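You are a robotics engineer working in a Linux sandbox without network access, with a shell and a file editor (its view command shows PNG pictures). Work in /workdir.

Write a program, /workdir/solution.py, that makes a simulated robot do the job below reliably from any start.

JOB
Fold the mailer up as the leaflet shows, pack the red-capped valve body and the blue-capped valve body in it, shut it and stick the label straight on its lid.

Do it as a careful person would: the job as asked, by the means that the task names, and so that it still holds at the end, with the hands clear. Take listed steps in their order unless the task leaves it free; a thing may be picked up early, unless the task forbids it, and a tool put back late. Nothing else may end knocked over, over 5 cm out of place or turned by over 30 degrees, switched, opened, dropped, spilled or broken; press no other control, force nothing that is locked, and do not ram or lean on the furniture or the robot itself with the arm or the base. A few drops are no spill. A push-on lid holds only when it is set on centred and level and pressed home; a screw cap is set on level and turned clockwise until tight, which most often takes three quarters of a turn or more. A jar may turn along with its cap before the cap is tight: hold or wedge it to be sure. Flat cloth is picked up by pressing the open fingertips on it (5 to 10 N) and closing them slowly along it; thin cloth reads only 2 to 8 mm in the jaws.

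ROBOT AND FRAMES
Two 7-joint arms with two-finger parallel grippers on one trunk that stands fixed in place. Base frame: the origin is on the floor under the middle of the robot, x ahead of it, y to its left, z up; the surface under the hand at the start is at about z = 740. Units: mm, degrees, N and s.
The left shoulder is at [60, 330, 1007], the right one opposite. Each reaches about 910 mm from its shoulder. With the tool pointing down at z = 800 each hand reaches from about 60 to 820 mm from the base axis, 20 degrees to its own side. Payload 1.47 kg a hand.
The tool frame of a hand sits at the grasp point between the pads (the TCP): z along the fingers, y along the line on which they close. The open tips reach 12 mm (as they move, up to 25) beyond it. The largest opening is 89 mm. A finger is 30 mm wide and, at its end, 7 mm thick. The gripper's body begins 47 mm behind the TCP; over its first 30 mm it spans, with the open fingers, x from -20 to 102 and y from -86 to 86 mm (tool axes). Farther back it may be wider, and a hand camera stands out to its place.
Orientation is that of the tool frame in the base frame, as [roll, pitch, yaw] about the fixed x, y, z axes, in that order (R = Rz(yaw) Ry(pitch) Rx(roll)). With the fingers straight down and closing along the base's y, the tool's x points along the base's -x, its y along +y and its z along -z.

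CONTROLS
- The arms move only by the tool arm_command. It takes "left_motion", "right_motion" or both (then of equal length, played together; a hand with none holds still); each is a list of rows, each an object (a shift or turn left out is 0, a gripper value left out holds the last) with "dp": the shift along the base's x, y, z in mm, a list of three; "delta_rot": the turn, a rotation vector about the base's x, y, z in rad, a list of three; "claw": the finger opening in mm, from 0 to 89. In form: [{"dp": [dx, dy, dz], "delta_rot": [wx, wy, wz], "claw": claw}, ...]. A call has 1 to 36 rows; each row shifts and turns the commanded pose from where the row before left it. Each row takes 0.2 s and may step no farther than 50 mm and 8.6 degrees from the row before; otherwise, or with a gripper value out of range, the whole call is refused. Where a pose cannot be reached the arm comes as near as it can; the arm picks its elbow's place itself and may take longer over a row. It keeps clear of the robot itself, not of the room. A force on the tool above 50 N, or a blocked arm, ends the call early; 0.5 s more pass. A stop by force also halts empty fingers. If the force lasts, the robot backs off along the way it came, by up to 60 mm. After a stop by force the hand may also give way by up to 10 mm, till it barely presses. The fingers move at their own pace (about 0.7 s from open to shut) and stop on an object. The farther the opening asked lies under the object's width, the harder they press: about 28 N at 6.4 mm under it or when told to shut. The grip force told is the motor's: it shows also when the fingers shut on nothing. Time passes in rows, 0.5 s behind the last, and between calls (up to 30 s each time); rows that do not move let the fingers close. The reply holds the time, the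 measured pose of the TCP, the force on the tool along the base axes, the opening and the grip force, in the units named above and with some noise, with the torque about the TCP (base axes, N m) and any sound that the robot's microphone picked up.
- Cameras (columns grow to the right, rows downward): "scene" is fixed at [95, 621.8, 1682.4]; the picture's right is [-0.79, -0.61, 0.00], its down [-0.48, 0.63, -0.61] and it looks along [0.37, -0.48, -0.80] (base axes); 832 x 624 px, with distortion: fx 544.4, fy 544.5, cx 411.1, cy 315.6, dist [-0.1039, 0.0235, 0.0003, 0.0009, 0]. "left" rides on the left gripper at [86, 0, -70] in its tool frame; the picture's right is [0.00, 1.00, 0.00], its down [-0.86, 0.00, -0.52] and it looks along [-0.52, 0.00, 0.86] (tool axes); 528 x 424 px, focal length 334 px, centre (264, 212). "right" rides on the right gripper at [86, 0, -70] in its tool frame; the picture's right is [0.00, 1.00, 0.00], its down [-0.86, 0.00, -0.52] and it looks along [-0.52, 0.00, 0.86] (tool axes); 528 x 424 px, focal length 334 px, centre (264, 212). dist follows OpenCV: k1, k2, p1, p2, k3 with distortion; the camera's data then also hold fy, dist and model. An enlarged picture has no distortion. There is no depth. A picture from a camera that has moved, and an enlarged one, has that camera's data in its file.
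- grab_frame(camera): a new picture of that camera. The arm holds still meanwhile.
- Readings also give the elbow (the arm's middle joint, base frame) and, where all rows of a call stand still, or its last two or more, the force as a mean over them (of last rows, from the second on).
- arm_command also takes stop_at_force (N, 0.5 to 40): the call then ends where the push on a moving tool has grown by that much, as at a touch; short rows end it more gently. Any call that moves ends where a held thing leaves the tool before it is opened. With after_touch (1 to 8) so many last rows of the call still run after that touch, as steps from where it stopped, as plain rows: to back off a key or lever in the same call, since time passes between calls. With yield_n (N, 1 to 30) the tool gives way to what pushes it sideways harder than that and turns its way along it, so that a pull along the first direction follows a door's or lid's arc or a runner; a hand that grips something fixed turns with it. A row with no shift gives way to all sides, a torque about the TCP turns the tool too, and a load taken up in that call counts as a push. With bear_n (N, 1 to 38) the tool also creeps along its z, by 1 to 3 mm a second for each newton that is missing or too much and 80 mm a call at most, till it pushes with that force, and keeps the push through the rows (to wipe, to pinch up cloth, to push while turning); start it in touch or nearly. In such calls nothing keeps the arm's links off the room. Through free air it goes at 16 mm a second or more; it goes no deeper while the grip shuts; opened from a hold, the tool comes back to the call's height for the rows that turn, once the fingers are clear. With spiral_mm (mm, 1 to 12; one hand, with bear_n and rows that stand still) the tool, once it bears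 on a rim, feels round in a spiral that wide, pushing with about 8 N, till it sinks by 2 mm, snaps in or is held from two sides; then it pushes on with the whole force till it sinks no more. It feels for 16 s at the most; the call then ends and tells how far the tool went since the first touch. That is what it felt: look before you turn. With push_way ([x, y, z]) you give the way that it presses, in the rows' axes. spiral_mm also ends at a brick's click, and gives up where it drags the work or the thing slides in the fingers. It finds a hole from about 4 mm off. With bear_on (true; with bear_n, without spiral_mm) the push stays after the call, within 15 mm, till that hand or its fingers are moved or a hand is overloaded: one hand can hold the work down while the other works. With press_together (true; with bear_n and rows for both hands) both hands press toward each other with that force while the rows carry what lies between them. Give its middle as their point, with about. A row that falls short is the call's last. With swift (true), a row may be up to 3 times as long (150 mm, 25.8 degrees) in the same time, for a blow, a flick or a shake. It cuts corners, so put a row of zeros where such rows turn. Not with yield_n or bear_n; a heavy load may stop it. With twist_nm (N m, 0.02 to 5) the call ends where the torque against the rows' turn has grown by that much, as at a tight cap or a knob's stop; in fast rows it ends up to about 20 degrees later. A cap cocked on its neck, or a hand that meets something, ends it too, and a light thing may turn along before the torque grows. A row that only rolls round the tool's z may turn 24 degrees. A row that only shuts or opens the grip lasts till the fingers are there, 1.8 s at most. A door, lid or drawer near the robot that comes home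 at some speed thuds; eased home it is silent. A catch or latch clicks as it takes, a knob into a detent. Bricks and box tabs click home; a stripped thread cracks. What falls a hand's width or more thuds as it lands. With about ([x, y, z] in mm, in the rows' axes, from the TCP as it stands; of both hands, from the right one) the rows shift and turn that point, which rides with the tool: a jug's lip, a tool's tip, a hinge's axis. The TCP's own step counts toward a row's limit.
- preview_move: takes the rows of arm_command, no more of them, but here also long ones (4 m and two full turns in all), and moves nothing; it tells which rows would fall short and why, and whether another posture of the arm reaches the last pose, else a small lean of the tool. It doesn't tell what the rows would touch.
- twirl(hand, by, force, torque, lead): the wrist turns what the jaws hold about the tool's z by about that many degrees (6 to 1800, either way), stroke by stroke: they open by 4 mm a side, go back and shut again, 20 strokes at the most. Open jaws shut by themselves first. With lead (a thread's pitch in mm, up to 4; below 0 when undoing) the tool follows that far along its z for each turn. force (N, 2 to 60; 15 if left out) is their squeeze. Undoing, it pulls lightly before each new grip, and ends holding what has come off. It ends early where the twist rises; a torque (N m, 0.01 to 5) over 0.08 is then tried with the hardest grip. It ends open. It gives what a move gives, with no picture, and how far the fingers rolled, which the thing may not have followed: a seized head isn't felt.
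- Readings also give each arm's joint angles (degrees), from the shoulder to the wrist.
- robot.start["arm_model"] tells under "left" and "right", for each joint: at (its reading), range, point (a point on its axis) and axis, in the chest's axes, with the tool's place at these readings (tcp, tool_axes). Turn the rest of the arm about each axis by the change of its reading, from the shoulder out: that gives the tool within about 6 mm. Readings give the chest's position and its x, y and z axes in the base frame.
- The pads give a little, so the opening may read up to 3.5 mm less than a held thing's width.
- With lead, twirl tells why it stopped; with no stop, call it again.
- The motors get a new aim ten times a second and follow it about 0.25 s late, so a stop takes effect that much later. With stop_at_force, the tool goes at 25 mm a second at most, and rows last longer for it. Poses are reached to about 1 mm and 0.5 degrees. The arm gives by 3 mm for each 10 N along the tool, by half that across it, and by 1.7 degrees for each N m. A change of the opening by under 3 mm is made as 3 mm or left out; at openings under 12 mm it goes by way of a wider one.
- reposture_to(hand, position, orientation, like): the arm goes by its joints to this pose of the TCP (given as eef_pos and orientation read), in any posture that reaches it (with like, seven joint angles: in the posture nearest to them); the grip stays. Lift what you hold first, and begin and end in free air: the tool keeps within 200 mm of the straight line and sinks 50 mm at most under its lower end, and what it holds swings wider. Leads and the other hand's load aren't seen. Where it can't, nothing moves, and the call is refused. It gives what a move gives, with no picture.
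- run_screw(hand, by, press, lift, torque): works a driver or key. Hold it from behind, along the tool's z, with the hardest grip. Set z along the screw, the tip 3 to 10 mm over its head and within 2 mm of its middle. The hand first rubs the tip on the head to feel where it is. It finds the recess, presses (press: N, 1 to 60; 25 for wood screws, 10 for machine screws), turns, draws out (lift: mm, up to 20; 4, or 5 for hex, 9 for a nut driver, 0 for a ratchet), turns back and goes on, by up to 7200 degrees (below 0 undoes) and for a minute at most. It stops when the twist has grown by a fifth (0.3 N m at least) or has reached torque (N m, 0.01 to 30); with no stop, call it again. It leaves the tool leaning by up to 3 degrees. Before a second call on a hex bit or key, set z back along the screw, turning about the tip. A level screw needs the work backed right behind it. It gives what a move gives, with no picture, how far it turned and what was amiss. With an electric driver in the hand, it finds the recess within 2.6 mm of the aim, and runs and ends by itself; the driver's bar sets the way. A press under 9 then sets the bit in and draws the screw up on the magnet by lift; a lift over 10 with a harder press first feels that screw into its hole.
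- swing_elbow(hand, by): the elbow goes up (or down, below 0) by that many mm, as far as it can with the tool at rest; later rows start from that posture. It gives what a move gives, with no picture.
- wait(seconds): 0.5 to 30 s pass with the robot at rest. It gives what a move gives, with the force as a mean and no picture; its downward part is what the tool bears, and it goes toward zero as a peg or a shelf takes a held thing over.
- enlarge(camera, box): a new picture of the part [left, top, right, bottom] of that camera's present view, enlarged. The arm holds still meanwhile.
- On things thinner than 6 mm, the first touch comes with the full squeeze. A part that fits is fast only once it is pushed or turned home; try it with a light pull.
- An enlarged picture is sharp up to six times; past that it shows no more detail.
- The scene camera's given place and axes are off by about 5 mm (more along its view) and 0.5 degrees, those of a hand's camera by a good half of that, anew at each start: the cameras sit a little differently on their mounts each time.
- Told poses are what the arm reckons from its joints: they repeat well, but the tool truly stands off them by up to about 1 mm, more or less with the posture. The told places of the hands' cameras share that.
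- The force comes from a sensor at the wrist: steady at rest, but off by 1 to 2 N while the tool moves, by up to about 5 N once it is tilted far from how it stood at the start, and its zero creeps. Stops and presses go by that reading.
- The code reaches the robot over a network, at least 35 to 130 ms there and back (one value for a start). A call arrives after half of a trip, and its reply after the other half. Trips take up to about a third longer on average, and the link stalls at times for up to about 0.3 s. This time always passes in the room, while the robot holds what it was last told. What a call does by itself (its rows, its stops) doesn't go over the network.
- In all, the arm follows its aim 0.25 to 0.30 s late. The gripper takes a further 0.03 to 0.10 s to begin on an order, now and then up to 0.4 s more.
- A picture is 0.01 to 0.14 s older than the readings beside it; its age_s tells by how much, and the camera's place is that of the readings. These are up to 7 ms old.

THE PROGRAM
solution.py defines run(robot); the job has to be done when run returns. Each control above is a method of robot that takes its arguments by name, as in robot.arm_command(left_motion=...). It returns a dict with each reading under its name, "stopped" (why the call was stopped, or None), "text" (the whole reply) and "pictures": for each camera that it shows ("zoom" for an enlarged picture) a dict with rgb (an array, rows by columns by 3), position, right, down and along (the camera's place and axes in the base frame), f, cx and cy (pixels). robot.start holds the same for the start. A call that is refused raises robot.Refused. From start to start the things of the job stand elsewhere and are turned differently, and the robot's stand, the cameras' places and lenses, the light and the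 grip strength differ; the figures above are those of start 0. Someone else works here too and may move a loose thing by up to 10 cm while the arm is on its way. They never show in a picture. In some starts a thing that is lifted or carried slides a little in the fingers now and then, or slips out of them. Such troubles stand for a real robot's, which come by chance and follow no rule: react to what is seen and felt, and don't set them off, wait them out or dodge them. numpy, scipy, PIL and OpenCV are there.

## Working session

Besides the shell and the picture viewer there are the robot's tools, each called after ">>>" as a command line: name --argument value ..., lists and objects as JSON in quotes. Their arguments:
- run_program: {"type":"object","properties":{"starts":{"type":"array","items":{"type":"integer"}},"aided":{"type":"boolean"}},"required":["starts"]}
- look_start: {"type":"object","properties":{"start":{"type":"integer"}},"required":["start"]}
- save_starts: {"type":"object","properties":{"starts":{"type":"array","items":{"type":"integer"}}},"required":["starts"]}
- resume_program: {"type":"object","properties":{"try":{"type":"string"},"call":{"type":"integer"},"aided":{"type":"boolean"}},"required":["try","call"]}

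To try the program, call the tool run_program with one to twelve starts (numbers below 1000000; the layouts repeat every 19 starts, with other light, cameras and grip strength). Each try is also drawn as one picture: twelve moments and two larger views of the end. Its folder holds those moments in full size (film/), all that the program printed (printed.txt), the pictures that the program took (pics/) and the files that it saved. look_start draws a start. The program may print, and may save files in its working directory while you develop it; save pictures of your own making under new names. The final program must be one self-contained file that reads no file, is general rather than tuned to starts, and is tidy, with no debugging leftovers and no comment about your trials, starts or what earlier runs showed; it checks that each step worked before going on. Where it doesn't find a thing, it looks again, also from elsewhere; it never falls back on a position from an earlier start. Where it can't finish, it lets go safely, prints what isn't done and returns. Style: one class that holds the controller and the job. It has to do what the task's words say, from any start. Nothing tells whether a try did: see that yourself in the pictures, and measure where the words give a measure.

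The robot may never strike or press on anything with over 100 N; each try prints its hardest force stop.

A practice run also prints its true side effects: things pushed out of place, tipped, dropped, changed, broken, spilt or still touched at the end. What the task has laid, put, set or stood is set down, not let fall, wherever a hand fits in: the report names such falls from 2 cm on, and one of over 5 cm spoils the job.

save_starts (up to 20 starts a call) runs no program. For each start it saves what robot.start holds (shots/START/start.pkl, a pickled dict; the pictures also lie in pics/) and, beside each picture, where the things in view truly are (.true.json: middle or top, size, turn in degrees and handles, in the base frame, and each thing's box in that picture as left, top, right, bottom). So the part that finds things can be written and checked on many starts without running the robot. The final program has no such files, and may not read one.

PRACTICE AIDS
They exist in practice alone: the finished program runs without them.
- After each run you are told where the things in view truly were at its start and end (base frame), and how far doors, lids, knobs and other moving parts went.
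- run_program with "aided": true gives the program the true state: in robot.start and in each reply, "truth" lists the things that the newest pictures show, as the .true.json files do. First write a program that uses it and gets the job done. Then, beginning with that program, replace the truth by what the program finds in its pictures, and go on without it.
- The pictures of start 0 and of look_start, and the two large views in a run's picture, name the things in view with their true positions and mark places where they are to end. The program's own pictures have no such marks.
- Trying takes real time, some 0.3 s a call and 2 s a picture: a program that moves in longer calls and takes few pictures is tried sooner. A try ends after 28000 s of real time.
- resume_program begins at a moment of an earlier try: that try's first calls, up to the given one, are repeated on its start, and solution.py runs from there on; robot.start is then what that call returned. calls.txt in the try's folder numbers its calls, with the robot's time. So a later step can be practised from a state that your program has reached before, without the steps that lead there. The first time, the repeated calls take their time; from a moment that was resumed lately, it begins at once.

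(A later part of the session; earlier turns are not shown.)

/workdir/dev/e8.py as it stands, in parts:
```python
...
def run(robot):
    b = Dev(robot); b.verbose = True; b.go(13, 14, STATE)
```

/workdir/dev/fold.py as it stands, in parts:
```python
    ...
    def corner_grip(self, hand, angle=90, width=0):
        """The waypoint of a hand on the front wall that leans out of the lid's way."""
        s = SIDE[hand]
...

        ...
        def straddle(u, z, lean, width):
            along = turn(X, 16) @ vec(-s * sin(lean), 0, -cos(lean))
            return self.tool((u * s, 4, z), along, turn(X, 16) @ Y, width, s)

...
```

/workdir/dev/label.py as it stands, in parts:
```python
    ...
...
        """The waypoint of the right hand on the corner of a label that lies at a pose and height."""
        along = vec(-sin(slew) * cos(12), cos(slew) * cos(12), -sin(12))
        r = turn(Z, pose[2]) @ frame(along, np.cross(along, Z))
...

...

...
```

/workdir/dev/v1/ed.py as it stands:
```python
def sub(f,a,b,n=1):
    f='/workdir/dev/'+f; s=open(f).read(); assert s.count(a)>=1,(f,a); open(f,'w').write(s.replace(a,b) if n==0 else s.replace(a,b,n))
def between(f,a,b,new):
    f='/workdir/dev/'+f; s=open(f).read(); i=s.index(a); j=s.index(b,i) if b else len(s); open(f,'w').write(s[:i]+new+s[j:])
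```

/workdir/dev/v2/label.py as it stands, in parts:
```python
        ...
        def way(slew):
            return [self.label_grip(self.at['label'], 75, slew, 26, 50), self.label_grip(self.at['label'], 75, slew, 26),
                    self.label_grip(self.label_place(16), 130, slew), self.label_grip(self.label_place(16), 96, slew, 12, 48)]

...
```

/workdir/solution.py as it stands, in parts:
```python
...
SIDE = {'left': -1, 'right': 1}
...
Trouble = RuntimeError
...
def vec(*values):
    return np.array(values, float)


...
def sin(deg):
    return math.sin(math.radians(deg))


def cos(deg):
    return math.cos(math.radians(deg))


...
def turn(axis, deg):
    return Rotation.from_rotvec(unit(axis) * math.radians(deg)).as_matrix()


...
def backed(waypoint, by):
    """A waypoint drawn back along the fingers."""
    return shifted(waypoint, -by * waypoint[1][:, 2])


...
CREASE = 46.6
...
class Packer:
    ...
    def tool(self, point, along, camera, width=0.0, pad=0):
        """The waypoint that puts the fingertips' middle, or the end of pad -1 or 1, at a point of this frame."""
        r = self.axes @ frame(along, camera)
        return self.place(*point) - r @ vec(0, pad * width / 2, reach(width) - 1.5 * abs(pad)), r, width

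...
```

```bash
        raise Trouble('there is no room to fold the mailer')

    # ---------------------------------------------------------------- the valves

    def take_valve(self, name, azimuth):
        """Grip a valve by its top cap, with the camera at the azimuth that suits the valve's yaw."""
        def grip(height):
            x, y, yaw = self.at[name]
            return vec(x, y, TABLE + height + reach(30)), frame(-Z, turn(Z, azimuth(yaw)) @ X), 56

        for _ in range(4):
            self.travel('left', [grip(170), grip(33)])
            for height in 170, 85, 85, 85, 85:
                self.move({'left': grip(height)}, step=30)
                aimed = self.at[name]
                if not self.spot(name, [self.view('left')], aimed):
                    self.find('left', name)
                    break
                if height < 100 and np.linalg.norm((self.at[name] - aimed)[:2]) < 3:
                    self.move({'left': [grip(33)] * 2}, step=18)
                    self.move({'left': (None, None, 0)})
                    if 22 < self.width('left') < 35:
                        self.held['left'] = 15
                        return
                    self.move({'left': [grip(33)] * 3 + [grip(170)]})
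                    break
        raise Trouble(f'the {name} is not to be gripped')

    def set_down(self, name, way, put):
        """Carry the held valve along a way, lower it until it stands and see where it is."""
        try:
            self.move({'left': way + [shifted(put, 9 * Z)]}, step=25)
            self.move({'left': shifted(put, -4 * Z)}, step=2, stop_at_force=2)
        except Trouble as trouble:
            print(f'Trouble in carrying the {name}: {trouble}.')
        self.held.clear()
        self.at[name] = vec(*self.aim['left'][0][:2], self.at[name][2])
        self.move({'left': [(None, None, 44)] * 2 + [self.lifted('left', 190)]}, step=30)
        self.find('left', name, [self.view('left')])

    def park(self, name, spots, room, other):
        """Set a valve down at the nearest of these spots that has room."""
        start = self.at[name][:2]
        passing = np.linalg.norm(np.linspace(start, spots, 12)[2:] - other[:2], axis=2).min(0)
        apart = np.linalg.norm(spots[:, None] - self.obstacles()[:, :2], axis=2).min(1)
        room = np.min([room - 80, passing - 90, apart - 90], 0)
        spot = spots[np.argmax(np.minimum(room, 0) * 10 - np.linalg.norm(spots - start, axis=1))]
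        self.take_valve(name, lambda yaw: -100)
        p, r = self.aim['left']
        put = vec(*spot, p[2]), r, None
        self.set_down(name, [(p + 12 * Z, r, None), shifted(put, 12 * Z)], put)

    def pack(self, name):
        """Stand a valve lengthwise in its half of the tray."""
        def twist(yaw):
            return wrap(self.at['mailer'][2] - yaw, -20, 180)

        def slot(yaw):
            return (self.place(VALVES[name], 4, 0) + 11.5 * turn(Z, yaw)[:, 1])[:2]

        self.withdraw('right')
        self.release()
        self.locate('left')
        self.take_valve(name, lambda yaw: -105 - (twist(yaw) + 20) * 2 / 9)
        (p, r), yaw = self.aim['left'], self.at[name][2]
        put = vec(*slot(yaw + twist(yaw)), p[2] + 3), turn(Z, twist(yaw)) @ r, None
        way = [(p + 92 * Z, r, None), shifted(put, 89 * Z)]
        u, v, z = self.local(way[0][0])
        if v > 45:  # From behind the tray the way leads round the lid.
            way[1:1] = (self.place(min(u, -290), v, z), r, None), (self.place(-290, -10, z), put[1], None)
        self.set_down(name, way, put)
        yaw = self.at[name][2]
        if np.linalg.norm(self.at[name][:2] - slot(yaw)) > 10 or abs(wrap(twist(yaw), 0, 180)) > 15:
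            raise Trouble(f'the {name} is not in its place')
        self.loose.remove(name)
P
cat > fold.py <<'P'

    # ---------------------------------------------------------------- holding the mailer

    def press(self, hand, force):
        """Hold the card down under the fingertips."""
        p, r = self.aim[hand]
        home = unit(vec(60, -330 * SIDE[hand], p[2]) - p)
        way = unit(.3 * home + .6 * r[:, 2] - .4 * Z)
        self.move({hand: [STILL] * 7}, bear_n=force, push_way=way.tolist(), bear_on=True)

    def wall_grip(self, hand, angle=90, width=0, pitch=0):
        """The waypoint of a hand on the front wall, with the floor pitched up about the back crease."""
        s, span = SIDE[hand], 2 * CREASE + min(pitch / 20, 3)
        tilt = turn(X, 90 - angle - pitch)
        hinge = vec(60 * s, CREASE - span * cos(pitch), 1.4 + span * sin(pitch))
        return self.tool(hinge + tilt @ (self.depth[hand] * Z), tilt @ vec(-s * sin(30), 0, -cos(30)), -s * X, width)

    def corner_grip(self, hand, angle=90, width=0):
        """The waypoint of a hand on the front wall that leans out of the lid's way."""
        s = SIDE[hand]
        along = vec(-s * sin(42), 0, -cos(42))
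        return self.tool((48 * s, -CREASE * sin(angle), 10.4 + self.depth[hand]), along, s * X, width)

    def take_wall(self, hand, grip, later):
        """Pinch the front wall, which at first stands only part way up."""
        angle, width = (80, 72) if self.shape is REAR else (90, 44)
        over = grip(hand, angle, width)
        self.travel(hand, [shifted(backed(over, 70), 30 * Z), over, *later])
        self.move({hand: [over] + [grip(hand, angle, 20)] * 3}, step=25)
        self.move({hand: [grip(hand, angle)] * 3})
        if not 1.5 < self.width(hand) < 6:
            raise Trouble('the front wall is not in the fingers')
        self.held[hand] = 1.5
        self.depth[hand] += (self.pose(hand)[0] - self.aim[hand][0])[2] / sin(angle)
        self.move({hand: grip(hand)}, swing=4)

    def let_go(self, hand):
        self.held.pop(hand, None)
        here = *self.aim[hand], min(self.width(hand) + 27, OPEN)
        if here[0][2] < TABLE + 250:
            self.move({hand: [backed(here, 4)] * 3 + [shifted(backed(here, 70), 30 * Z)]}, step=30, roughly=True)
        self.withdraw(hand)

    def release(self):
        for hand in list(self.held):
            self.let_go(hand)

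    def slide(self, hand, way):
        """Take the mailer along a route by its front wall."""
        if (way != self.at['mailer']).any():
            self.move({hand: [self.carried(self.aim[hand], pose) for pose in way[[7, -1]]]}, step=14, swing=4)
            self.lay(way[-1])

    def steady(self, hand, stage, grip, later=list):
        """Have the other hand hold the mailer at a place for this stage, and give this hand's view of it."""
        holder = OTHER[hand]
        if hand not in self.held:
            self.withdraw(hand)
        if holder not in self.held:
            self.locate(holder)
        way = self.route(stage, self.shape, self.at['mailer'], self.loose)
        if holder not in self.held:
            self.depth[holder] = 44
            self.take_wall(holder, grip, [self.carried(grip(holder), pose) for pose in way[3::4]] +
                           [self.carried(waypoint, way[-1]) for waypoint in later()])
        if hand in self.held:
            self.let_go(hand)
        self.slide(holder, way)
        view = self.locate(hand)
        if np.linalg.norm(self.aim[holder][0] - grip(holder)[0]) > 20:
            raise Trouble('the mailer has moved in the fingers')
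        return view

    # ---------------------------------------------------------------- the front and back walls

    def lifting_pad(self, style, angle, radius, lean, width=44, off=1.5):
        """The waypoint that puts one pad's end behind the front wall, when that stands at an angle."""
        _, u, camera, _ = style
        point = u, -CREASE - radius * cos(angle) - off * sin(angle), 1.4 + radius * sin(angle) - off * cos(angle)
        return self.tool(point, (0, sin(lean), -cos(lean)), camera * X, width, camera)

    def lifting_plans(self, style):
        """The main waypoints of the hand that lifts the front wall and of the one that holds the floor."""
        hand, u, _, lean = style
        start = self.lifting_pad(style, 0, 85, 4.5, off=-6)
        hold = self.tool((u, -2, 14), (0, -sin(lean), -cos(lean)), Y, OPEN)
        return {hand: [shifted(start, self.axes @ vec(100 * SIDE[hand], -40, 160)), start,
                       self.lifting_pad(style, 0, 92, 46), self.lifting_pad(style, 100, 62, 46)],
                OTHER[hand]: [shifted(hold, self.axes @ vec(-70 * SIDE[hand], 20, 130)), hold]}

    def lifting_style(self):
        """The lifting hand, its u, its camera's side and the holder's lean that suit the arms best."""
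        styles = [(h, SIDE[h] * u, -SIDE[h] * camera, lean) for lean in (17, 25) for h in HANDS
                  for u, camera in ((32, 1), (-32, 1), (32, -1), (70, 1), (-70, 1), (70, -1))]
        return max(styles, key=lambda s: min(self.ease(self.lifting_plans(s)), 4) - s[3] / 4 - abs(s[1]) / 15)

    def front_wall(self):
        """Lift the front wall by its edge and crease it, while the other hand holds the floor."""
        def pad(*place, **options):
            return self.lifting_pad(style, *place, **options)

        self.shape = BLANK
        self.make_room()
        self.withdraw(*HANDS)
        style, before = self.lifting_style(), self.at['mailer']
        hand, holder, plans = style[0], OTHER[style[0]], self.lifting_plans(style)
        for h in plans:
            self.travel(h, plans[h])
        self.move({hand: shifted(plans[hand][1], 50 * Z), holder: shifted(plans[holder][1], 60 * Z)})
        self.wait(1)
        if not self.matches(*map(self.view, HANDS)) or np.abs(self.at['mailer'] - before).max() > 8:
            self.withdraw(*HANDS)
            self.find(holder, 'mailer')
            self.lay(self.at['mailer'])
            raise Trouble('the mailer has moved')
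        self.move({holder: self.lifting_plans(style)[holder][1]})
        self.press(holder, 29)
        level = self.start_crease(style)
        self.wait(2)
        self.move({hand: [pad(27, 88, 28), pad(12, 92, 42)]}, step=10)
        self.move({hand: [shifted(pad(0, radius, 46, off=-5.5), level * Z) for radius in (92, 62)]}, step=12)
        sweep = [pad(a, 62, 46, np.interp(a, (28, 58), (44, 14))) for a in np.linspace(16, 104, 12)]
        self.move({hand: sweep}, step=14)
        self.wait(4)
        self.move({hand: sweep[-2:6:-1] + [backed(sweep[7], 60)]}, step=20)
        self.withdraw(*HANDS)
        self.shape = REAR
        if slant(self.locate('left'), self.at['mailer'], FRONT_PANELS, -CREASE, range(-100, 1, 2)) < 40:
            raise Trouble('the front wall does not stay up')

    def start_crease(self, style):
        """Press a pad on the front wall's edge and raise it by friction. Gives the bench's level as felt."""
        def edge(angle, radius=74, off=1.5):
            return self.lifting_pad(style, angle, radius, 4.5 + .6 * angle, off=off)

        def inward(angle):
            return self.axes @ vec(0, cos(angle), -sin(angle))

        hand, start, near = style[0], edge(0, 85, -6), edge(0, 77)
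        for _ in range(4):
            self.move({hand: [shifted(start, 25 * Z), start]}, step=20)
            touched = self.move({hand: shifted(start, -9 * Z)}, step=2, stop_at_force=2)
            level = self.pose(hand)[0][2] if touched else start[0][2] - 5.6
            self.move({hand: [(vec(*p[:2], level), r, None) for p, r, _ in (start, near)]}, step=3)
            self.move({hand: [STILL] * 7}, bear_n=12, push_way=inward(10).tolist())
            for a, b, rows in (0, 10, 7), (10, 21, 4), (21, 32, 4):
                way, p = inward((a + b) / 2), self.pose(hand)[0]
                if (p - edge(a)[0]) @ way > 8:
                    break
                offset = p - edge(a)[0] + ((self.aim[hand][0] - p) @ way) * way
                arc = [shifted(edge(c), offset) for c in np.linspace(a, b, rows + 1)[1:]]
                self.move({hand: arc}, bear_n=14, push_way=way.tolist())
            else:
                if self.force(hand) @ way < -6:
                    return level - start[0][2] + 6
            self.move({hand: shifted(start, 40 * Z)}, step=20)
        raise Trouble('the front wall does not lift')

    def back_wall(self):
        """Pin the far end and turn the floor over about the back crease, so that the back wall stays up."""
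        def pitched(pitch):
            return self.wall_grip('left', np.interp(pitch, (0, 20, 90, 130), (88, 78, 25, 0)), 0, pitch)

        self.steady('right', 'back wall', self.wall_grip, lambda: map(pitched, range(0, 131, 26)))
        pin = self.tool((55, 250, 18), (-cos(58) * cos(8), -cos(58) * sin(8), -sin(58)), (-.14, .99, 0))
        arc = [pitched(p) for p in range(0, 131, 10)]
        if not self.reaches('left', arc):
            raise Trouble('the left arm needs another posture')
        self.travel('right', [shifted(pin, 70 * Z), pin])
        self.move({'right': pin})
        self.press('right', 28)
        self.move({'left': arc}, step=16)
        self.wait(4)
        self.move({'left': arc[-2:7:-1]}, step=22)
        self.move({'right': [shifted(pin, self.axes @ by) for by in ((20, 0, 15), (130, 0, 130))]}, 25, roughly=True)
        self.withdraw('right')
        self.move({'left': arc[7::-1] + [self.wall_grip('left')]}, step=22)
        self.shape = STANDING
        if self.lean(self.locate('right')) < 45:
            raise Trouble('the back wall does not stay up')

    # ---------------------------------------------------------------- the ears and the sides

    def hold_tray(self, hand):
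        self.steady(hand, 'sides', self.wall_grip, lambda: [self.rolled(self.wall_grip(OTHER[hand]), SIDE[hand], 42)])

    def rolled(self, waypoint, s, angle):
        """The waypoint carried along when the side s of the tray is raised by an angle."""
        pivot, r = self.place(-109 * s, 0, 0), turn(self.axes[:, 1], -s * angle)
        return pivot + r @ (waypoint[0] - pivot), r @ waypoint[1], waypoint[2]

    def sloped(self, s, u, v, z, width=0):
        """The waypoint of a hand that reaches in from the side s at 45 degrees."""
        return self.tool((u * s, v, z), (-s, 0, -1), Z, width)

    def ears(self, hand):
        """Swing the two ears of one side in, one after the other, and push both home."""
        def at(u, v, width, z=17):
            return self.sloped(SIDE[hand], u, v, z, width)

        def fold(sign, start):
            push = [at(115.3 + 31 * cos(a), sign * (28 - 31 * sin(a)), 40) for a in (0, 25, 45, 62)]
            return [at(180, start, 40, 45), at(170, start, 40), at(146, start, 40), *push]

        self.hold_tray(hand)
        front, back = fold(-1, -40), fold(1, 52)
        both = [at(172, 2, 40, 22), at(170, 1, 84, 22), at(138, 1, 84, 19), at(134, 1, 44, 19)]
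        home = [at(105, 1, 42, 20), at(80, 1, 36, 22)]
        self.travel(hand, [shifted(front[0], 110 * Z), front[2], back[2], home[-1]])
        for stroke in front, [at(172, -2, 40, 22)] + back, both, home:
            self.move({hand: stroke}, step=14)
        self.wait(4)
        self.move({hand: [at(84, 1, 20, 22), at(150, 1, 20, 40), at(190, 1, 20, 130)]}, step=25)
        if self.stands_out(hand, [upright((120, -48), (146, -48), 74) + 15 * Z, *hinged([EAR + 8 * X], CREASE, 60)]):
            raise Trouble('an ear still stands out')

    def side(self, hand):
        """Tip the tray so that a finger gets under its side flap, curl the flap up and lock it."""
        def curl(angle, radius, roll=0):
            corner = vec(-109, 0) + 217.2 * vec(cos(roll), sin(roll)) + radius * vec(cos(angle), sin(angle))
            return self.sloped(s, corner[0] + 10.6, -12, corner[1] - 9.2)

        s, holder = SIDE[hand], OTHER[hand]
        self.hold_tray(hand)
        grip, rolls = (*self.aim[holder], None), range(42, -1, -7)
        under = [curl(22, 190, 42), curl(24, 120, 42)]
        over = [curl(*c) for c in zip((65, 80, 95, 106, 114, 122, 130), (114, 113, 113, 114, 110, 99, 87))]
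        self.travel(hand, [shifted(under[0], self.axes @ vec(60 * s, 0, 0)), under[1], over[1], over[-1]])
        self.move({holder: [self.rolled(grip, s, roll) for roll in rolls[-2::-1]]}, step=20, swing=4)
        self.move({hand: under}, step=25)
        self.move({hand: [curl(a, 118, roll) for a, roll in zip((42, 44, 46, 48, 50, 50, 50), rolls)],
                   holder: [self.rolled(grip, s, roll) for roll in rolls]}, step=16, swing=4)
        self.move({hand: over}, step=16)
        self.wait(2)
        self.move({hand: over[-2:0:-1] + [self.sloped(s, 190, -12, 130), self.sloped(s, 215, -12, 200)]}, step=25)
        if np.linalg.norm(self.force(holder)) > 15:
            raise Trouble('the mailer has moved in the fingers')
        self.lock_side(hand)
        self.shape = HALF if hand == 'left' else TRAY

    def lock_side(self, hand):
        """Straddle the curled flap, squeeze it round the ears and press on it until its tab clicks home."""
        def straddle(u, z, lean, width):
            along = turn(X, 16) @ vec(-s * sin(lean), 0, -cos(lean))
            return self.tool((u * s, 4, z), along, turn(X, 16) @ Y, width, s)

        s = SIDE[hand]
        over = [straddle(*p, 80) for p in ((250, 175, 12), (250, 112, 12), (210, 105, 14), (162, 84, 18), (143, 64, 24))]
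        down = [straddle(*p) for p in ((127, 63, 23, 72), (112, 62, 22, 64), (111, 52, 13, 60), (111, 42, 5, 55))]
        shut = [straddle(*p) for p in ((111, 32, 3, 42), (110.5, 30, 2, 28), (110, 31, 0, 16), (109.6, 33, 0, 6))]
        self.travel(hand, [over[0], over[2], over[-1], shut[-1]])
        self.move({hand: over[1:]}, step=12, swing=4)
        self.move({hand: down}, step=12, swing=4)
        self.move({hand: [waypoint for waypoint in shut for _ in range(3)]}, step=8)
        for _ in range(4):
            self.move({hand: [straddle(121, z, 0, 34) for z in (32, 32, 32, 100)]}, step=25)
            if 'click' not in self.heard:
                self.move({hand: [straddle(102, z, 0, 0) for z in (100, 100, 100, 88)]})
                self.move({hand: [STILL] * 8}, bear_n=15, push_way=[0, 0, -1])
            self.move({hand: self.lifted(hand, 130)})
            if 'click' in self.heard:
                self.heard = ''
                return
            again = [straddle(127, z, 0, 50) for z in (100, 100, 25, 25)] + [straddle(109.6, 25, 0, 8)] * 4
            self.move({hand: again}, step=20)
        raise Trouble('the tab does not go into its slot')
P
cat > lid.py <<'P'

    # ---------------------------------------------------------------- the lid

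    def tuck(self):
        """Crease the tuck flap and push the back wall home with it."""
        def grip(lean, fold, width=0):
            crease = vec(-48, CREASE + 162.9 * cos(lean), 1.4 + 162.9 * sin(lean) + min(fold / 8, 4))
            along = vec(0, cos(lean + fold), sin(lean + fold))
            return self.tool(crease + 23 * along, -along * cos(50) + sin(50) * X, -X, width)

        lean = self.lean(self.steady('left', 'tuck', self.corner_grip))
        over, arc, off = grip(lean, 0, 84), [grip(lean, fold) for fold in range(0, 101, 10)], grip(90, 55, 30)
        self.travel('left', [backed(over, 70), over, *arc[2::2]])
        self.move({'left': [over] * 2 + [grip(lean, 0, 25)] * 3 + [arc[0]] * 3}, step=25)
        if not 1.5 < self.width('left') < 6:
            raise Trouble('the tuck flap is not in the fingers')
        self.move({'left': arc[1:]}, step=14, swing=5)
        self.wait(4)
        self.move({'left': [grip(lean, 80), grip(lean + 8, 60), grip(85, 55), grip(97, 52)]}, step=14)
        self.shape = AJAR
        self.move({'left': [grip(90, 55)] + [off] * 3 + [backed(off, 70)]}, step=22)
        self.withdraw('left')
        if self.lean(self.locate('left')) < 80:
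            self.shape = TRAY
            raise Trouble('the back wall does not stay upright')

    def wing(self, hand):
        """Sweep a wing of the lid forward with one pad and squeeze it against the lid."""
        def at(u, v, width, yaw, z=121):
            along = vec(-s * cos(yaw) * cos(12), -sin(yaw) * cos(12), -sin(12))
            return self.tool((u * s, v, z), along, Z, width, -s)

        s = SIDE[hand]
        self.steady(hand, hand + ' wing', self.corner_grip)
        behind = [at(215, 155, 60, 25, 130), at(140, 150, 60, 25, 108), at(142, 45, 60, 25)]
        forward = [at(140, 21, 60, 25), at(125, 6, 58, 25)]
        inward = [at(108, -1, 56, 25), at(90, -1, 54, 18), at(56, 2, 50, 0)]
        self.travel(hand, [shifted(behind[0], 60 * Z), behind[1], forward[-1], inward[-1]])
        for stroke in behind, forward, inward:
            self.move({hand: stroke}, step=14)
        self.move({hand: [at(56, 48 - width, width, 0) for width in (40, 30, 22, 22)]})
        self.wait(4)
        away = [at(u, -27, OPEN, 0) for u in (56, 56, 190)]
        self.move({hand: [at(56, -5, 60, 0), *away, at(200, -27, OPEN, 0, 200)]}, step=20)
        self.withdraw(hand)
        if self.stands_out(hand, hinged([WING + 15 * X], CREASE, 90)):
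            raise Trouble('the wing still stands out')
        self.slide(OTHER[hand], self.route('tuck' if hand == 'left' else 'label', AJAR, self.at['mailer']))

    def shut(self):
        """Span the lid and its tuck flap with the pads, lead the flap in behind the front wall and press down."""
        def contacts(angle, fold, back, front):
            lid, flap = (vec(0, -sin(a), cos(a)) for a in (angle, angle + fold))
            corner = vec(0, CREASE, 76.2) + 88.1 * lid
            return corner - back * lid - 1.4 * np.cross(X, lid), corner + front * flap - 1.4 * np.cross(X, flap)

        def spanning(*posture):
            a, b = contacts(*posture)
            return self.tool((a + b) / 2, np.cross(X, b - a), -X, np.linalg.norm(b - a))

        def on_lid(angle, back, width, lean=0):
            return self.tool(contacts(angle, 0, back, 0)[0], (0, sin(lean), -cos(lean)), -X, width, 1)

        def upright_at(v, z, width):
            return self.tool((0, v, z), -Z, -X, width, 1)

        self.release()
        self.locate('right')
        start = upright_at(62, 200, 50)
        self.travel('right', [shifted(start, 40 * Z), start, spanning(50, 117, 30, 42), on_lid(90, 24, 62)])
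        self.move({'right': [start, upright_at(57, 172, 48)]}, step=9)
        self.move({'right': [upright_at(52, 156, 42), spanning(2, 115, 14, 30)]}, step=9, swing=5)
        for stroke in ([(angle, 115, 14, 30) for angle in (8, 14, 20)],
                       [(26, 115, 15, 32), (32, 116, 17, 35), (38, 116, 20, 38)],
                       [(angle, fold, 20, 38) for angle, fold in zip((42, 46, 50, 54, 57), (116, 116, 114, 111, 108))]):
            self.move({'right': [spanning(*posture) for posture in stroke]}, step=9, swing=7)
        self.move({'right': [on_lid(59, 20, 54, 30), on_lid(64, 22, 62, 15), on_lid(70, 24, 62)]}, step=7, swing=6)
        self.move({'right': [on_lid(angle, 24, 62) for angle in (76, 82, 88)]}, step=7, swing=6)
        self.move({'right': [STILL] * 8}, bear_n=10)
        self.wait(4)
        self.move({'right': self.lifted('right', 150)}, step=10)
        self.withdraw('right')
        if self.stands_out('right', [upright((-80, -48), (80, -48), 20) + 90 * Z]):
            raise Trouble('the lid is not down')
        self.shape = BOX
P
cat > label.py <<'P'

    # ---------------------------------------------------------------- the label

    @staticmethod
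    def label_grip(pose, z, slew, width=None):
        """The waypoint of the right hand on the corner of a label that lies at a pose and height."""
        along = vec(-sin(slew) * cos(12), cos(slew) * cos(12), -sin(12))
        r = turn(Z, pose[2]) @ frame(along, np.cross(along, Z))
        return backed((posed(vec((28, -28, z)), pose)[0], r, width), reach(0))

    def label_place(self):
        return vec(*self.place(LABEL_U, 0, 0)[:2], self.at['mailer'][2])

    def label_seen(self, view, z, droop=(0, 0)):
        """The pose of the label over the lid, with its held corner at a height and sloping down from there."""
        shape = [LABEL[0] + np.outer(z - 75 - (LABEL[0][:, :2] - (28, -28)) @ droop, Z)]
        pose = detect([view], 'paper', shape, 6, self.label_place() - 45, self.label_place() + 45, least=.3)
        if pose is None:
            raise Trouble('the label is not over the lid')
        return pose

    def laying_plan(self, slew):
        return [self.label_grip(self.label_place(), 130, slew), backed(self.label_grip(self.label_place(), 96, slew), 48)]

    def peel(self):
        """Pinch the label's free corner and lift it off the feeder."""
        def plan(slew):
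            grip = self.label_grip(self.at['label'], 75, slew, 26)
            return [backed(grip, 50), grip, *self.laying_plan(slew)]

        self.find('right', 'label')
        self.locate('left')
        slew = max((54, 48, 60, 44, 41, 66, 72), key=lambda slew: min(5, self.posture('right', plan(slew))[0]))
        self.travel('right', plan(slew))
        self.move({'right': [self.label_grip(self.at['label'], 75, slew, w) for w in (26, 26, 0, 0, 0)]}, step=15)
        self.slew = slew
        self.move({'right': self.label_grip(self.at['label'], 90, slew)}, step=4)
        self.move({'right': self.label_grip(self.at['label'], 134, slew)}, step=12)

    def label(self):
        """Line the label up over the lid, lay it on and pin it while the fingers slip out from under it."""
        if self.slew is None:
            self.peel()
        slew, goal, plan = self.slew, self.label_place(), self.laying_plan(self.slew)
        if self.aim['right'][0][2] > TABLE + 250 or not self.reaches('right', plan):
            self.withdraw('left')
            self.travel('right', [shifted(plan[0], 30 * Z), *plan])
            self.locate('left')
        for _ in range(4):
            self.move({'right': self.label_grip(goal, 130, slew)}, step=20)
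            view = self.view('left')
            self.matches(view)
            miss = self.label_place() - self.label_seen(view, 130, .4 * vec(-sin(slew), cos(slew)))
            if np.abs(miss * (1, 1, 3)).max() < 3:
                break
            goal = goal + miss
        self.move({'right': self.label_grip(goal, 112, slew)}, step=6)
        self.move({'right': self.label_grip(goal, 92, slew)}, step=2, stop_at_force=3)
        height = 96 + self.aim['right'][0][2] - self.label_grip(goal, 92, slew)[0][2]
        pin = self.tool((LABEL_U + 76 - height, 6, 98), -Z, -X)
        self.travel('left', [shifted(pin, 80 * Z), pin])
        self.move({'left': pin})
        self.move({'left': [STILL] * 12}, bear_n=8, push_way=[0, 0, -1], bear_on=True)
        self.slew, off = None, self.label_grip(goal, height, slew, 12)
        self.move({'right': [off] * 3 + [backed(off, 48)]}, step=4)
        self.move({'right': self.lifted('right', 200)})
        self.withdraw('right')

    def rub(self):
        """Press the label on along its length and see that it lies straight within the lid."""
        for u in 6, 36, -32:
            top = self.tool((LABEL_U + u, 0, 86), -Z, -X)
            self.move({'left': [self.lifted('left', 125), shifted(top, 15 * Z), top]}, step=20)
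            self.move({'left': [STILL] * 7}, bear_n=8)
        pose = self.label_seen(self.locate('left'), 77)
        self.withdraw('left')
        u, v, _ = self.local(vec(*pose[:2], TABLE))
        askew = pose[2] - self.at['mailer'][2]
        if abs(askew) > 5 or abs(u) > 45 or abs(v - 2) > 9:
            raise Trouble(f'the label lies {askew:.0f} degrees askew and {math.hypot(u - LABEL_U, v):.0f} mm off')

    # ---------------------------------------------------------------- the job

    def clear(self):
        """Take both hands off the work, the one that holds it last. A peeled label stays in the fingers."""
        hands = sorted(HANDS, key=self.held.__contains__)
        self.held.clear()
        for hand in hands:
            try:
                if hand == 'right' and self.slew is not None:
                    self.withdraw(hand)
                else:
                    self.let_go(hand)
            except (Trouble, self.robot.Refused) as trouble:
                print(f'Trouble in clearing the {hand} hand: {trouble}.')

    def attempt(self, what, step, *args):
        """Do a step, starting it afresh after a trouble. Tells whether it got done."""
        for _ in range(3):
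            try:
                step(*args)
                return True
            except (Trouble, self.robot.Refused) as trouble:
                print(f'Trouble in {what}: {trouble}.')
                self.clear()
        return False

    def steps(self):
        return [('finding the things', self.survey),
                ('raising the front wall', self.front_wall),
                ('raising the back wall', self.back_wall),
                *((f'folding the {hand} ears', self.ears, hand) for hand in reversed(HANDS)),
                *((f'rolling the {hand} side over', self.side, hand) for hand in HANDS),
                *((f'packing the {name}', self.pack, name) for name in VALVES),
                ('creasing the tuck flap', self.tuck),
                *((f'folding the {hand} wing', self.wing, hand) for hand in HANDS),
                ('shutting the lid', self.shut),
                ('laying the label on', self.label),
                ('pressing the label on', self.rub)]

    def run(self):
        steps = self.steps()
        for k, step in enumerate(steps):
            if not self.attempt(*step):
                print('Not done:', ', '.join(what for what, *_ in steps[k:]) + '.')
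                return
        print('The mailer is folded, packed, shut and labelled.')
P
cat > tail.py <<'P'


def run(robot):
    Packer(robot).run()
P
cat > devtail.py <<'P'


import sys, pickle, traceback
np.set_printoptions(precision=1, suppress=True, linewidth=170)
_fit = fit
DEV = []


def fit(views, tint, shape, pose, calibrate=False):
    r = _fit(views, tint, shape, pose, calibrate)
    if DEV:
        b = DEV[0]; name = {'card': 'mailer', 'red': 'red valve', 'blue': 'blue valve', 'paper': 'label'}[tint]
        b.log('fit', tint, r[0], round(r[1], 2), r[2] if calibrate else '', b.true(name))
    return r


class Dev(Packer):
    T = {}
    verbose = False
    views = []

    def __init__(self, robot):
        self.T = {t['name']: t for t in robot.start.get('truth') or []}
        dev = self
        class Proxy:
            start = dict(robot.start, arm_model=robot.start.get('arm_model') or ARM)
            def __getattr__(_, k):
                f = getattr(robot, k)
                if k == 'Refused': return f
                def call(**kw):
                    try: r = f(**kw)
                    except robot.Refused as e:
                        dev.log('REFUSED', k, str(e)[:140]); raise
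                    if k == 'grab_frame': dev.T.update({t['name']: t for t in r.get('truth') or []})
                    if k == 'preview_move': dev.log('preview', r['text'].split('\n')[0][:150])
                    if k in ('arm_command', 'reposture_to'): dev.note(r)
                    return r
                return call
        super().__init__(Proxy())
        DEV.append(self)

    def log(self, *a):
        print(' '.join(' '.join(map(str, ('%.0f' % self.now['t'], *a))).split()).replace('[ ', '['), file=open('log.txt', 'a'))

    def note(self, r):
        t = [l for l in r['text'].split('\n') if l and not l.startswith(('left_', 'right_', 'chest', 't:', 'left joints', 'right joints'))]
        t = [l[:200] for l in t if 'as was asked' not in l and not l.startswith(('Done', 'Motion done', 'stops so far'))]
        if t: self.log('!', '|'.join(t))

    def move(self, paths, *a, **k):
        who = sys._getframe(1).f_code.co_name
        try:
            return super().move(paths, *a, **k)
        finally:
            if who not in ('travel', 'withdraw', 'move', 'let_go') and self.axes is not None:
                self.log('.', who, *[self.feel(h) for h in HANDS if h in paths or np.linalg.norm(self.force(h)) > 6])
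                if self.verbose and who in self.verbose: self.truth('   ', force=True)

    def feel(self, hand):
        p, r = self.pose(hand)
        return '%s %s F %s w %s' % (hand[0], self.local(p + r[:, 2] * reach(self.now[hand + '_width'])), (self.axes.T @ self.force(hand)).round().astype(int), self.now[hand + '_width'])

    def truth(self, tag='', box=None, force=False):
        if not self.T and not box: return
        r = self.robot.enlarge(camera='scene', box=box) if box else self.robot.grab_frame(camera='scene')
        seen = {t['name']: t for t in r.get('truth') or []}
        self.T.update(seen)
        m, l = seen.get('mailer'), seen.get('label')
        self.log(tag, m and '%d,%d,%d/%d/%d' % (*m['centre'], m['yaw'], m['tilt']), ' '.join('%s=%.0f' % (''.join(w[0] for w in n.split()[1:]), t['now']) for n, t in sorted(seen.items()) if 'now' in t and abs(t['now']) > .6 and not (abs(t['now'] - 89.5) < 1 and ('ear' in n or 'outer' in n))),
                 'label %d,%d,%d/%d/%d' % (*l['centre'], l['yaw'], l['tilt']) if l and self.shape is BOX else '')

    def shot(self, tag='', size=170, at=(0, 0, 60)):
        if self.axes is None: return
        c = self.robot.start['pictures'].get('scene') or SCENE
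        d = self.place(*at) - np.array(c['position']); z = d @ c['along']
        x, y = c['cx'] + c['f'] * (d @ c['right']) / z, c['cy'] + c['f'] * (d @ c['down']) / z
        self.truth(tag, box=[int(x - size * .67), int(y - size * .5), int(x + size * .67), int(y + size * .5)])

    def view(self, hand):
        view = super().view(hand)
        self.views.append({'shape': self.shape} | {k: np.copy(view[k]) for k in ('rgb', 'error', 'position', 'f', 'centre', 'axes')} | {'hand': hand, 'bench': self.bench[hand], 'at': dict(self.at), 'T': dict(self.T), 't': self.now['t']})
        return view

    def true(self, name):
        t = self.T.get(name.replace(' valve', '-capped valve body'))
        if not t: return ''
        p = vec(*t['centre'][:2], t['yaw'])
        if 'valve' in name: p[:2] += 11.5 * turn(Z, p[2])[:2, 1]
        return 'true %s' % p + (' z %s tilt %s' % (t['centre'][2], t['tilt']) if t.get('tilt', 0) > 3 else '')

    def clear(self):
        self.log('RETRY', sys.exc_info()[1]); self.shot()
        super().clear()

    def go(self, first=0, last=99, state=None):
        if state:
            self.__dict__.update(pickle.loads(state)); self.shape = globals()[self.shape]; self.lay(self.at['mailer'])
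        try:
            for k, (what, step, *args) in list(enumerate(self.steps()))[first:last]:
                self.wait(.5 + k / 100)
                self.log('####', k, what)
                st = {n: getattr(self, n) for n in ('at', 'mount', 'bench', 'depth', 'held', 'loose', 'edge', 'aim', 'slew')}
                st['shape'] = [n for n in ('BLANK', 'REAR', 'STANDING', 'HALF', 'TRAY', 'AJAR', 'BOX') if globals()[n] is self.shape][0]
                open('state%d.pkl' % k, 'wb').write(pickle.dumps(st))
                if not self.attempt(what, step, *args):
                    self.log('TROUBLE', what); print('NOT DONE', what); break
                self.truth('end')
        except Exception as e:
            self.log('TROUBLE', what, repr(e), traceback.format_exc()[-400:]); print('TROUBLE', what, repr(e))
            self.shot()
        finally:
            pickle.dump(self.views, open('views.pkl', 'wb'))


def _logged(name):
    def f(self, *a, **k):
        r = getattr(Packer, name)(self, *a, **k)
        self.log(name, *[x for x in a if isinstance(x, str)], r[-1] if name == 'route' else r)
        return r
    setattr(Dev, name, f)


for _n in 'route', 'lean', 'stands_out', 'lifting_style':
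    _logged(_n)
P
cat > fin <<'P'
#!/bin/bash
cd /workdir; dev/mk head.py vision.py arms.py see.py fold.py lid.py label.py tail.py; python3 -m pyflakes solution.py; awk 'length>120{print FILENAME": "FNR": "length}' solution.py; wc -l solution.py
P
chmod +x fin; ./fin; cat off.py mock.py | head -60
```

```text
solution.py: 1036: 121
solution.py: 1162: 122
1270 solution.py
"""offline stand-in: the class without a robot"""
import pickle,sys,json,glob
src=''.join(open('/workdir/dev/'+f).read() for f in('head.py','vision.py','arms.py','see.py','fold.py','lid.py','label.py','const.py'))
def MODEL(r): return ARM
exec(src)
np.set_printoptions(precision=0,suppress=True,linewidth=190)
S=pickle.load(open('/workdir/shots/0/start.pkl','rb'))
class Rb: start=S
class Off(Packer):
    def log(s,*a): s.last=a
b=Off(Rb)
def layout(n):
    T={}
    for f in glob.glob(f'/workdir/shots/{n}/pics/*.true.json'):
        for t in json.load(open(f))['things']: T[t['name']]=t
    return T
def P(t): return vec(*t['centre'][:2],t['yaw'])
"""kinematic stand-in to catch slips in the code before a real try"""
import sys,pickle,json,glob,numpy as np,runpy
from scipy.spatial.transform import Rotation as Rot
class Refused(Exception): pass
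class M:
    Refused=Refused
    def __init__(s,n):
        s.start=pickle.load(open(f'/workdir/shots/{n}/start.pkl','rb')); s.r=dict(s.start); s.T={}
        for f in glob.glob(f'/workdir/shots/{n}/pics/*.true.json'):
            for t in json.load(open(f))['things']: s.T[t['name']]=t
        s.r['text']=''; s.r['truth']=list(s.T.values())
    def rep(s,dt): s.r=dict(s.r); s.r['t']+=dt; return s.r
    def arm_command(s,**k):
        s.r=dict(s.r)
        for h in('left','right'):
            rows=k.get(h+'_motion',[]); assert len(rows)<=36
            if rows: s.r[h+'_wrist_force']=(-k['bear_n']*np.array(k.get('push_way',[0,0,-1]))).tolist() if 'bear_n' in k else [0,0,0]
            for row in rows:
                n=len(rows)
                assert np.linalg.norm(row['dp'])<=50 and np.linalg.norm(row['delta_rot'])<=np.radians(8.6),row
                s.r[h+'_eef_pos']=(np.array(s.r[h+'_eef_pos'])+row['dp']).tolist()
                s.r[h+'_orientation']=(Rot.from_rotvec(row['delta_rot'])*Rot.from_euler('xyz',s.r[h+'_orientation'],degrees=True)).as_euler('xyz',degrees=True).tolist()
                if 'claw' in row: assert 0<=row['claw']<=89; s.r[h+'_width']=max(row['claw'],2.9)
        json.dumps(k)
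        s.r["stopped"]="as was asked" if "stop_at_force" in k else None
        return s.rep(.5+.2*n)
    def reposture_to(s,hand,position,orientation,like=None):
        s.r=dict(s.r); s.r[hand+'_eef_pos']=position; s.r[hand+'_orientation']=orientation
        if like: s.r[hand+'_joint angles']=like
        return s.rep(3)
    def wait(s,seconds): return s.rep(seconds)
    def grab_frame(s,camera): return s.r
    def enlarge(s,camera,box): r=dict(s.r); r['pictures']={'zoom':s.start['pictures'][camera]}; return r
if __name__=='__main__':
    g=runpy.run_path('/workdir/solution.py')
    for n in sys.argv[1:] or [0]: g['run'](M(int(n)))
python3.13: No module named pyflakes
```

```bash
cd /workdir/dev; cat ed.py; for d in ../runs/07[12]_start*; do awk '$2=="####"{k=$3} k==9&&$2=="pinch"&&$3=="l"{printf "%s ", $NF} k==13&&$2=="label"&&$3!="off"{printf "(%s) ", $6}' $d/log.txt; done; echo
python3 - <<'P'
from ed import *
between('fold.py','    def corner_grip','    def take_wall','''    def corner_grip(self, hand, angle=90, width=0):
        """The waypoint of a hand on the front wall that leans out of the lid's way."""
        s, tilt = SIDE[hand], turn(X, 90 - angle)
        point = vec(48 * s, -CREASE, 1.4) + tilt @ ((9 + self.depth[hand]) * Z)
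        return self.tool(point, tilt @ vec(-s * sin(42), 0, -cos(42)), s * X, width)

''')
sub('fold.py','''        over = [straddle(*p, 80) for p in ((250, 175, 12), (250, 112, 12), (210, 105, 14), (162, 84, 18), (143, 64, 24))]''',
'''        over = [straddle(*p, 80) for p in zip((250, 250, 210, 162, 143), (175, 112, 105, 84, 64), (12, 12, 14, 18, 24))]''')
sub('label.py','''        return [self.label_grip(self.label_place(), 130, slew), backed(self.label_grip(self.label_place(), 96, slew), 48)]''',
'''        above, down = (self.label_grip(self.label_place(), z, slew) for z in (130, 96))
        return [above, backed(down, 48)]''')
sub('label.py','''        if pose is None:
            raise Trouble('the label is not over the lid')''','''        if pose is None:
            self.slew = None
            raise Trouble('the label is not over the lid')''')
P
cat > lint.py <<'P'
import ast,builtins,symtable,re,sys
src=open('/workdir/solution.py').read(); t=symtable.symtable(src,'s','exec')
top={s.get_name() for s in t.get_symbols() if s.is_assigned() or s.is_imported() or s.is_namespace()}
def walk(x):
    for s in x.get_symbols():
        n=s.get_name()
        if s.is_global() and s.is_referenced() and n not in top and not hasattr(builtins,n): print('undefined',n,x.get_name())
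    for c in x.get_children(): walk(c)
walk(t)
tree=ast.parse(src)
for f in ast.walk(tree):
    if isinstance(f,ast.FunctionDef):
        loads={n.id for n in ast.walk(f) if isinstance(n,ast.Name) and isinstance(n.ctx,ast.Load)}
        for n in {n.id for n in ast.walk(f) if isinstance(n,ast.Name) and isinstance(n.ctx,ast.Store)}|{a.arg for a in f.args.args}:
            if n not in loads and n not in('_','self'): print('unused',n,f.name)
        if len(re.findall(r'\b'+f.name+r'\b',src))<2 and f.name!='__init__': print('unused def',f.name)
for n in top:
    if len(re.findall(r'\b'+n+r'\b',src))<2: print('unused',n)
defs=set(re.findall(r'def (\w+)',src))|set(re.findall(r'self\.(\w+)(?:, self\.\w+)* =',src))|{'axes'}
print('attrs',set(re.findall(r'self\.(\w+)',src))-defs)
P
sed -i 's/python3 -m pyflakes solution.py/python3 dev\/lint.py/' fin; sed -i 's/; python3 -m pyflakes.*//' b; ./fin; sed -i 's/b.verbose = True;/b.verbose = "${V:-}".split();/' rs; cat rs | tail -4
```

```text
def sub(f,a,b,n=1):
    f='/workdir/dev/'+f; s=open(f).read(); assert s.count(a)>=1,(f,a); open(f,'w').write(s.replace(a,b) if n==0 else s.replace(a,b,n))
def between(f,a,b,new):
    f='/workdir/dev/'+f; s=open(f).read(); i=s.index(a); j=s.index(b,i) if b else len(s); open(f,'w').write(s[:i]+new+s[j:])
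2.9 (0.57) (0.63) (]) 2.9 (0.63) (0.63) (1.0) 2.7 (0.59) (]) (]) 2.9 (]) (0.63) (1.0) 3.1 (0.57) (0.63) (0.61) (1.0) 3.0 (0.54) (0.54) 2.8 (0.6) (0.57) 3.3 (0.57) (0.59) 3.2 (0.54) (0.56) 2.9 (0.53) (0.57) 3.1 2.7 (0.59) (0.53) 3.2 (0.54) (0.54) 
attrs set()
1272 solution.py
x=open('dev/$5').read() if '$5' else ''
open('dev/e8.py','w').write('\n\nSTATE=%r\n%s\n\ndef run(robot):\n    b = Dev(robot); b.verbose = "${V:-}".split(); b.go($3, $4, STATE)\n'%(s,x))
P
dev/b e8.py
```

```bash
cd /workdir; V="label rub peel" dev/rs 072 13 13 99
```

```text
resume at call 358
```

>>> resume_program --try "072_start13" --call 358 --aided true

```text
start 13: the program ran to its end; ended at 689 s after 59 calls; force stops 0; side effects: none; picture: runs/075_start13/film.png
truly, at the start (base frame, mm): mailer middle [360.0, -38.0, 741.0], turned -115.0 degrees; red-capped valve body middle [324.0, 338.0, 767.0], turned 155.0 degrees; mailer inside top [364.0, -40.0, 743.0], turned -115.0 degrees; blue-capped valve body middle [398.0, 478.0, 767.0], turned 72.0 degrees; label middle [328.0, -341.0, 815.0], turned -68.0 degrees; mailer left inner wall middle [456.0, 167.0, 741.0], turned to 0.0 degrees (shut 90.0, open 0.0); mailer left wall top middle [439.0, 131.0, 741.0], turned to 0.0 degrees (shut 90.0, open 0.0); mailer back wall middle [436.0, -74.0, 741.0], turned to -0.0 degrees (shut 90.0, open 0.0); mailer left outer wall middle [422.0, 94.0, 741.0], turned to -0.0 degrees (shut 90.0, open 0.0); mailer left front ear middle [338.0, 110.0, 741.0], turned to -0.0 degrees (shut 90.0, open 0.0); mailer lid middle [511.0, -109.0, 741.0], turned to -0.0 degrees (shut 90.0, open 0.0); mailer right back ear middle [382.0, -187.0, 741.0], turned to 0.0 degrees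 (shut 90.0, open 0.0); mailer right lid wing middle [457.0, -220.0, 741.0], turned to 0.0 degrees (shut 90.0, open 0.0); mailer tuck flap middle [582.0, -142.0, 741.0], turned to -0.0 degrees (shut 90.0, open 0.0); mailer left back ear middle [488.0, 41.0, 741.0], turned to 0.0 degrees (shut 90.0, open 0.0); mailer left lid wing middle [562.0, 4.0, 741.0], turned to 0.0 degrees (shut 90.0, open 0.0)
truly, at the end (base frame, mm): mailer middle [460.0, 94.0, 741.0], turned -89.0 degrees; label middle [461.0, 75.0, 816.0], turned -91.0 degrees; mailer left wall top middle [457.0, 200.0, 817.0], turned to 82.5 degrees (shut 90.0, open 0.0); label feeder middle [372.0, -323.0, 777.0], turned -68.0 degrees; mailer left lid wing middle [461.0, 191.0, 788.0], turned to 91.6 degrees (shut 90.0, open 0.0); mailer left outer wall middle [457.0, 203.0, 779.0], turned to 89.7 degrees (shut 90.0, open 0.0); mailer left inner wall middle [457.0, 196.0, 781.0], turned to 96.9 degrees (shut 90.0, open 0.0); mailer lid middle [460.0, 94.0, 815.0], turned to 91.5 degrees (shut 90.0, open 0.0); mailer tuck flap middle [416.0, 94.0, 778.0], turned to 88.2 degrees (shut 90.0, open 0.0); mailer front wall middle [413.0, 93.0, 779.0], turned to 89.3 degrees (shut 90.0, open 0.0); mailer back wall middle [505.0, 95.0, 779.0], turned to 91.0 degrees (shut 90.0, open 0.0); mailer right wall top middle [462.0, -11.0, 817.0], turned to 82.0 degrees (shut 90.0, open 0.0); leaflet middle [716.0, 461.0, 873.0], turned -87.0 degrees; mailer right outer wall middle [462.0, -14.0, 779.0], turned to 89.7 degrees (shut 90.0, open 0.0); mailer right lid wing middle [465.0, -1.0, 788.0], turned to 92.4 degrees (shut 90.0, open 0.0); mailer right inner wall middle [462.0, -7.0, 781.0], turned to 97.4 degrees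 (shut 90.0, open 0.0)
truly, parts that move: mailer left inner wall turns from 90 (shut) to 0 (open) degrees: 0 at the start, 0 to 109.6 on the way, 96.9 at the end; mailer left wall top turns from 90 (shut) to 0 (open) degrees: 0 at the start, 0 to 99.6 on the way, 82.5 at the end; mailer back wall turns from 90 (shut) to 0 (open) degrees: -0 at the start, -0 to 126.4 on the way, 91 at the end; mailer left outer wall turns from 90 (shut) to 0 (open) degrees: -0 at the start, -0.1 to 90.2 on the way, 89.7 at the end; mailer left front ear turns from 90 (shut) to 0 (open) degrees: -0 at the start, -0 to 148.7 on the way, 89.4 at the end; mailer lid turns from 90 (shut) to 0 (open) degrees: -0 at the start, -1.6 to 91.5 on the way, 91.5 at the end; mailer right back ear turns from 90 (shut) to 0 (open) degrees: 0 at the start, 0 to 132.4 on the way, 89.4 at the end; mailer right lid wing turns from 90 (shut) to 0 (open) degrees: 0 at the start, 0 to 159.4 on the way, 92.4 at the end
```

```bash
cd /workdir; sed -E 's/ (bw|fw|l[a-z]+|r[a-z]+|tf|l)=[0-9]+//g' runs/075_start13/log.txt | cut -c1-120
```

```text
612 #### 13 laying the label on
616 fit paper [326.2 -341.7 -68.4] 1.0 true [328. -341. -68.]
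622 fit card [458.6 95.8 -88.9] 0.88 true [459. 95. -89.]
630 . peel r [470.3 -157.6 78.2] F [1 -1 12] w 0.7
630 459,95,741/-89/0 label 328,-341,819/-68/0
632 . peel r [471.3 -157. 89.9] F [0 0 1] w 0.4
632 459,95,741/-89/0 label 328,-342,825/-68/10
633 . peel r [470.5 -157.5 133.8] F [1 -1 1] w 0.4
633 459,95,741/-89/0 label 327,-346,856/-65/26
633 preview every row is in reach
638 . label r [48.7 -28.7 129.1] F [0 0 1] w 0.4
638 459,95,741/-89/0 label 458,73,852/-85/26
638 fit card [458.4 95.7 -88.9] 0.82 true [459. 95. -89.]
638 fit paper [459.2 73.5 -86.1] 0.59 true [459. 73. -85.] z 852.0 tilt 26
640 . label r [46.2 -30.2 129.3] F [1 0 1] w 0.4
640 459,95,741/-89/0 label 458,74,852/-88/26
640 fit card [458.5 95.8 -88.9] 0.82 true [459. 95. -89.]
640 fit paper [458.6 76.8 -89.1] 0.59 true [458. 74. -88.] z 852.0 tilt 26
641 . label r [45.9 -30.3 111.3] F [0 0 1] w 0.4
641 459,95,741/-89/0 label 459,75,837/-90/22
644 . label r [45.9 -30.1 91.3] F [0 0 1] w 0.4
644 459,95,741/-89/0 label 461,77,827/-91/10
652 . label l [0.9 6.5 98.8] F [0 0 0] w 0.0
652 459,95,741/-89/0 label 461,77,827/-91/10
656 . label l [1. 6.2 80.6] F [-2 -4 8] w 0.0
656 459,95,741/-89/0 label 461,76,826/-92/18
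660 . label l [1.3 6.2 77. ] F [0 -3 9] w 0.0 r [80.7 -58.5 104.9] F [0 0 1] w 11.8
660 459,95,741/-89/0 label 461,75,816/-91/3
661 . label l [1.2 6.2 77. ] F [0 -4 9] w 0.0 r [79.9 -58.1 194.1] F [1 0 1] w 11.8
661 459,95,741/-89/0 label 461,75,816/-91/3
665 end 459,95,741/-89/0 label 461,75,816/-91/3
666 #### 14 pressing the label on
668 . rub l [25.2 -1.4 81.6] F [0 0 0] w 0.0
668 459,95,741/-89/0 label 461,75,816/-91/3
670 . rub l [25.3 -0.8 76.4] F [-2 -4 8] w 0.0
670 460,95,741/-89/0 label 461,75,816/-91/3
672 . rub l [55.4 -1.1 85.3] F [0 0 0] w 0.0
672 460,95,741/-89/0 label 461,75,816/-91/3
674 . rub l [55.9 -0.9 76.2] F [-3 -4 9] w 0.0
674 460,94,741/-89/0 label 461,75,816/-91/3
676 . rub l [-13.5 -0.4 84.9] F [0 0 0] w 0.0
676 460,94,741/-89/0 label 461,75,816/-91/3
678 . rub l [-13. -0.1 76.3] F [-2 -2 8] w 0.0
678 460,94,741/-89/0 label 461,75,816/-91/3
687 fit card [459. 95.4 -88.9] 0.88 true [460. 94. -89.]
687 fit paper [461.1 76.1 -90.8] 1.0 true [461. 75. -91.]
688 end 460,94,741/-89/0 label 461,75,816/-91/3
```

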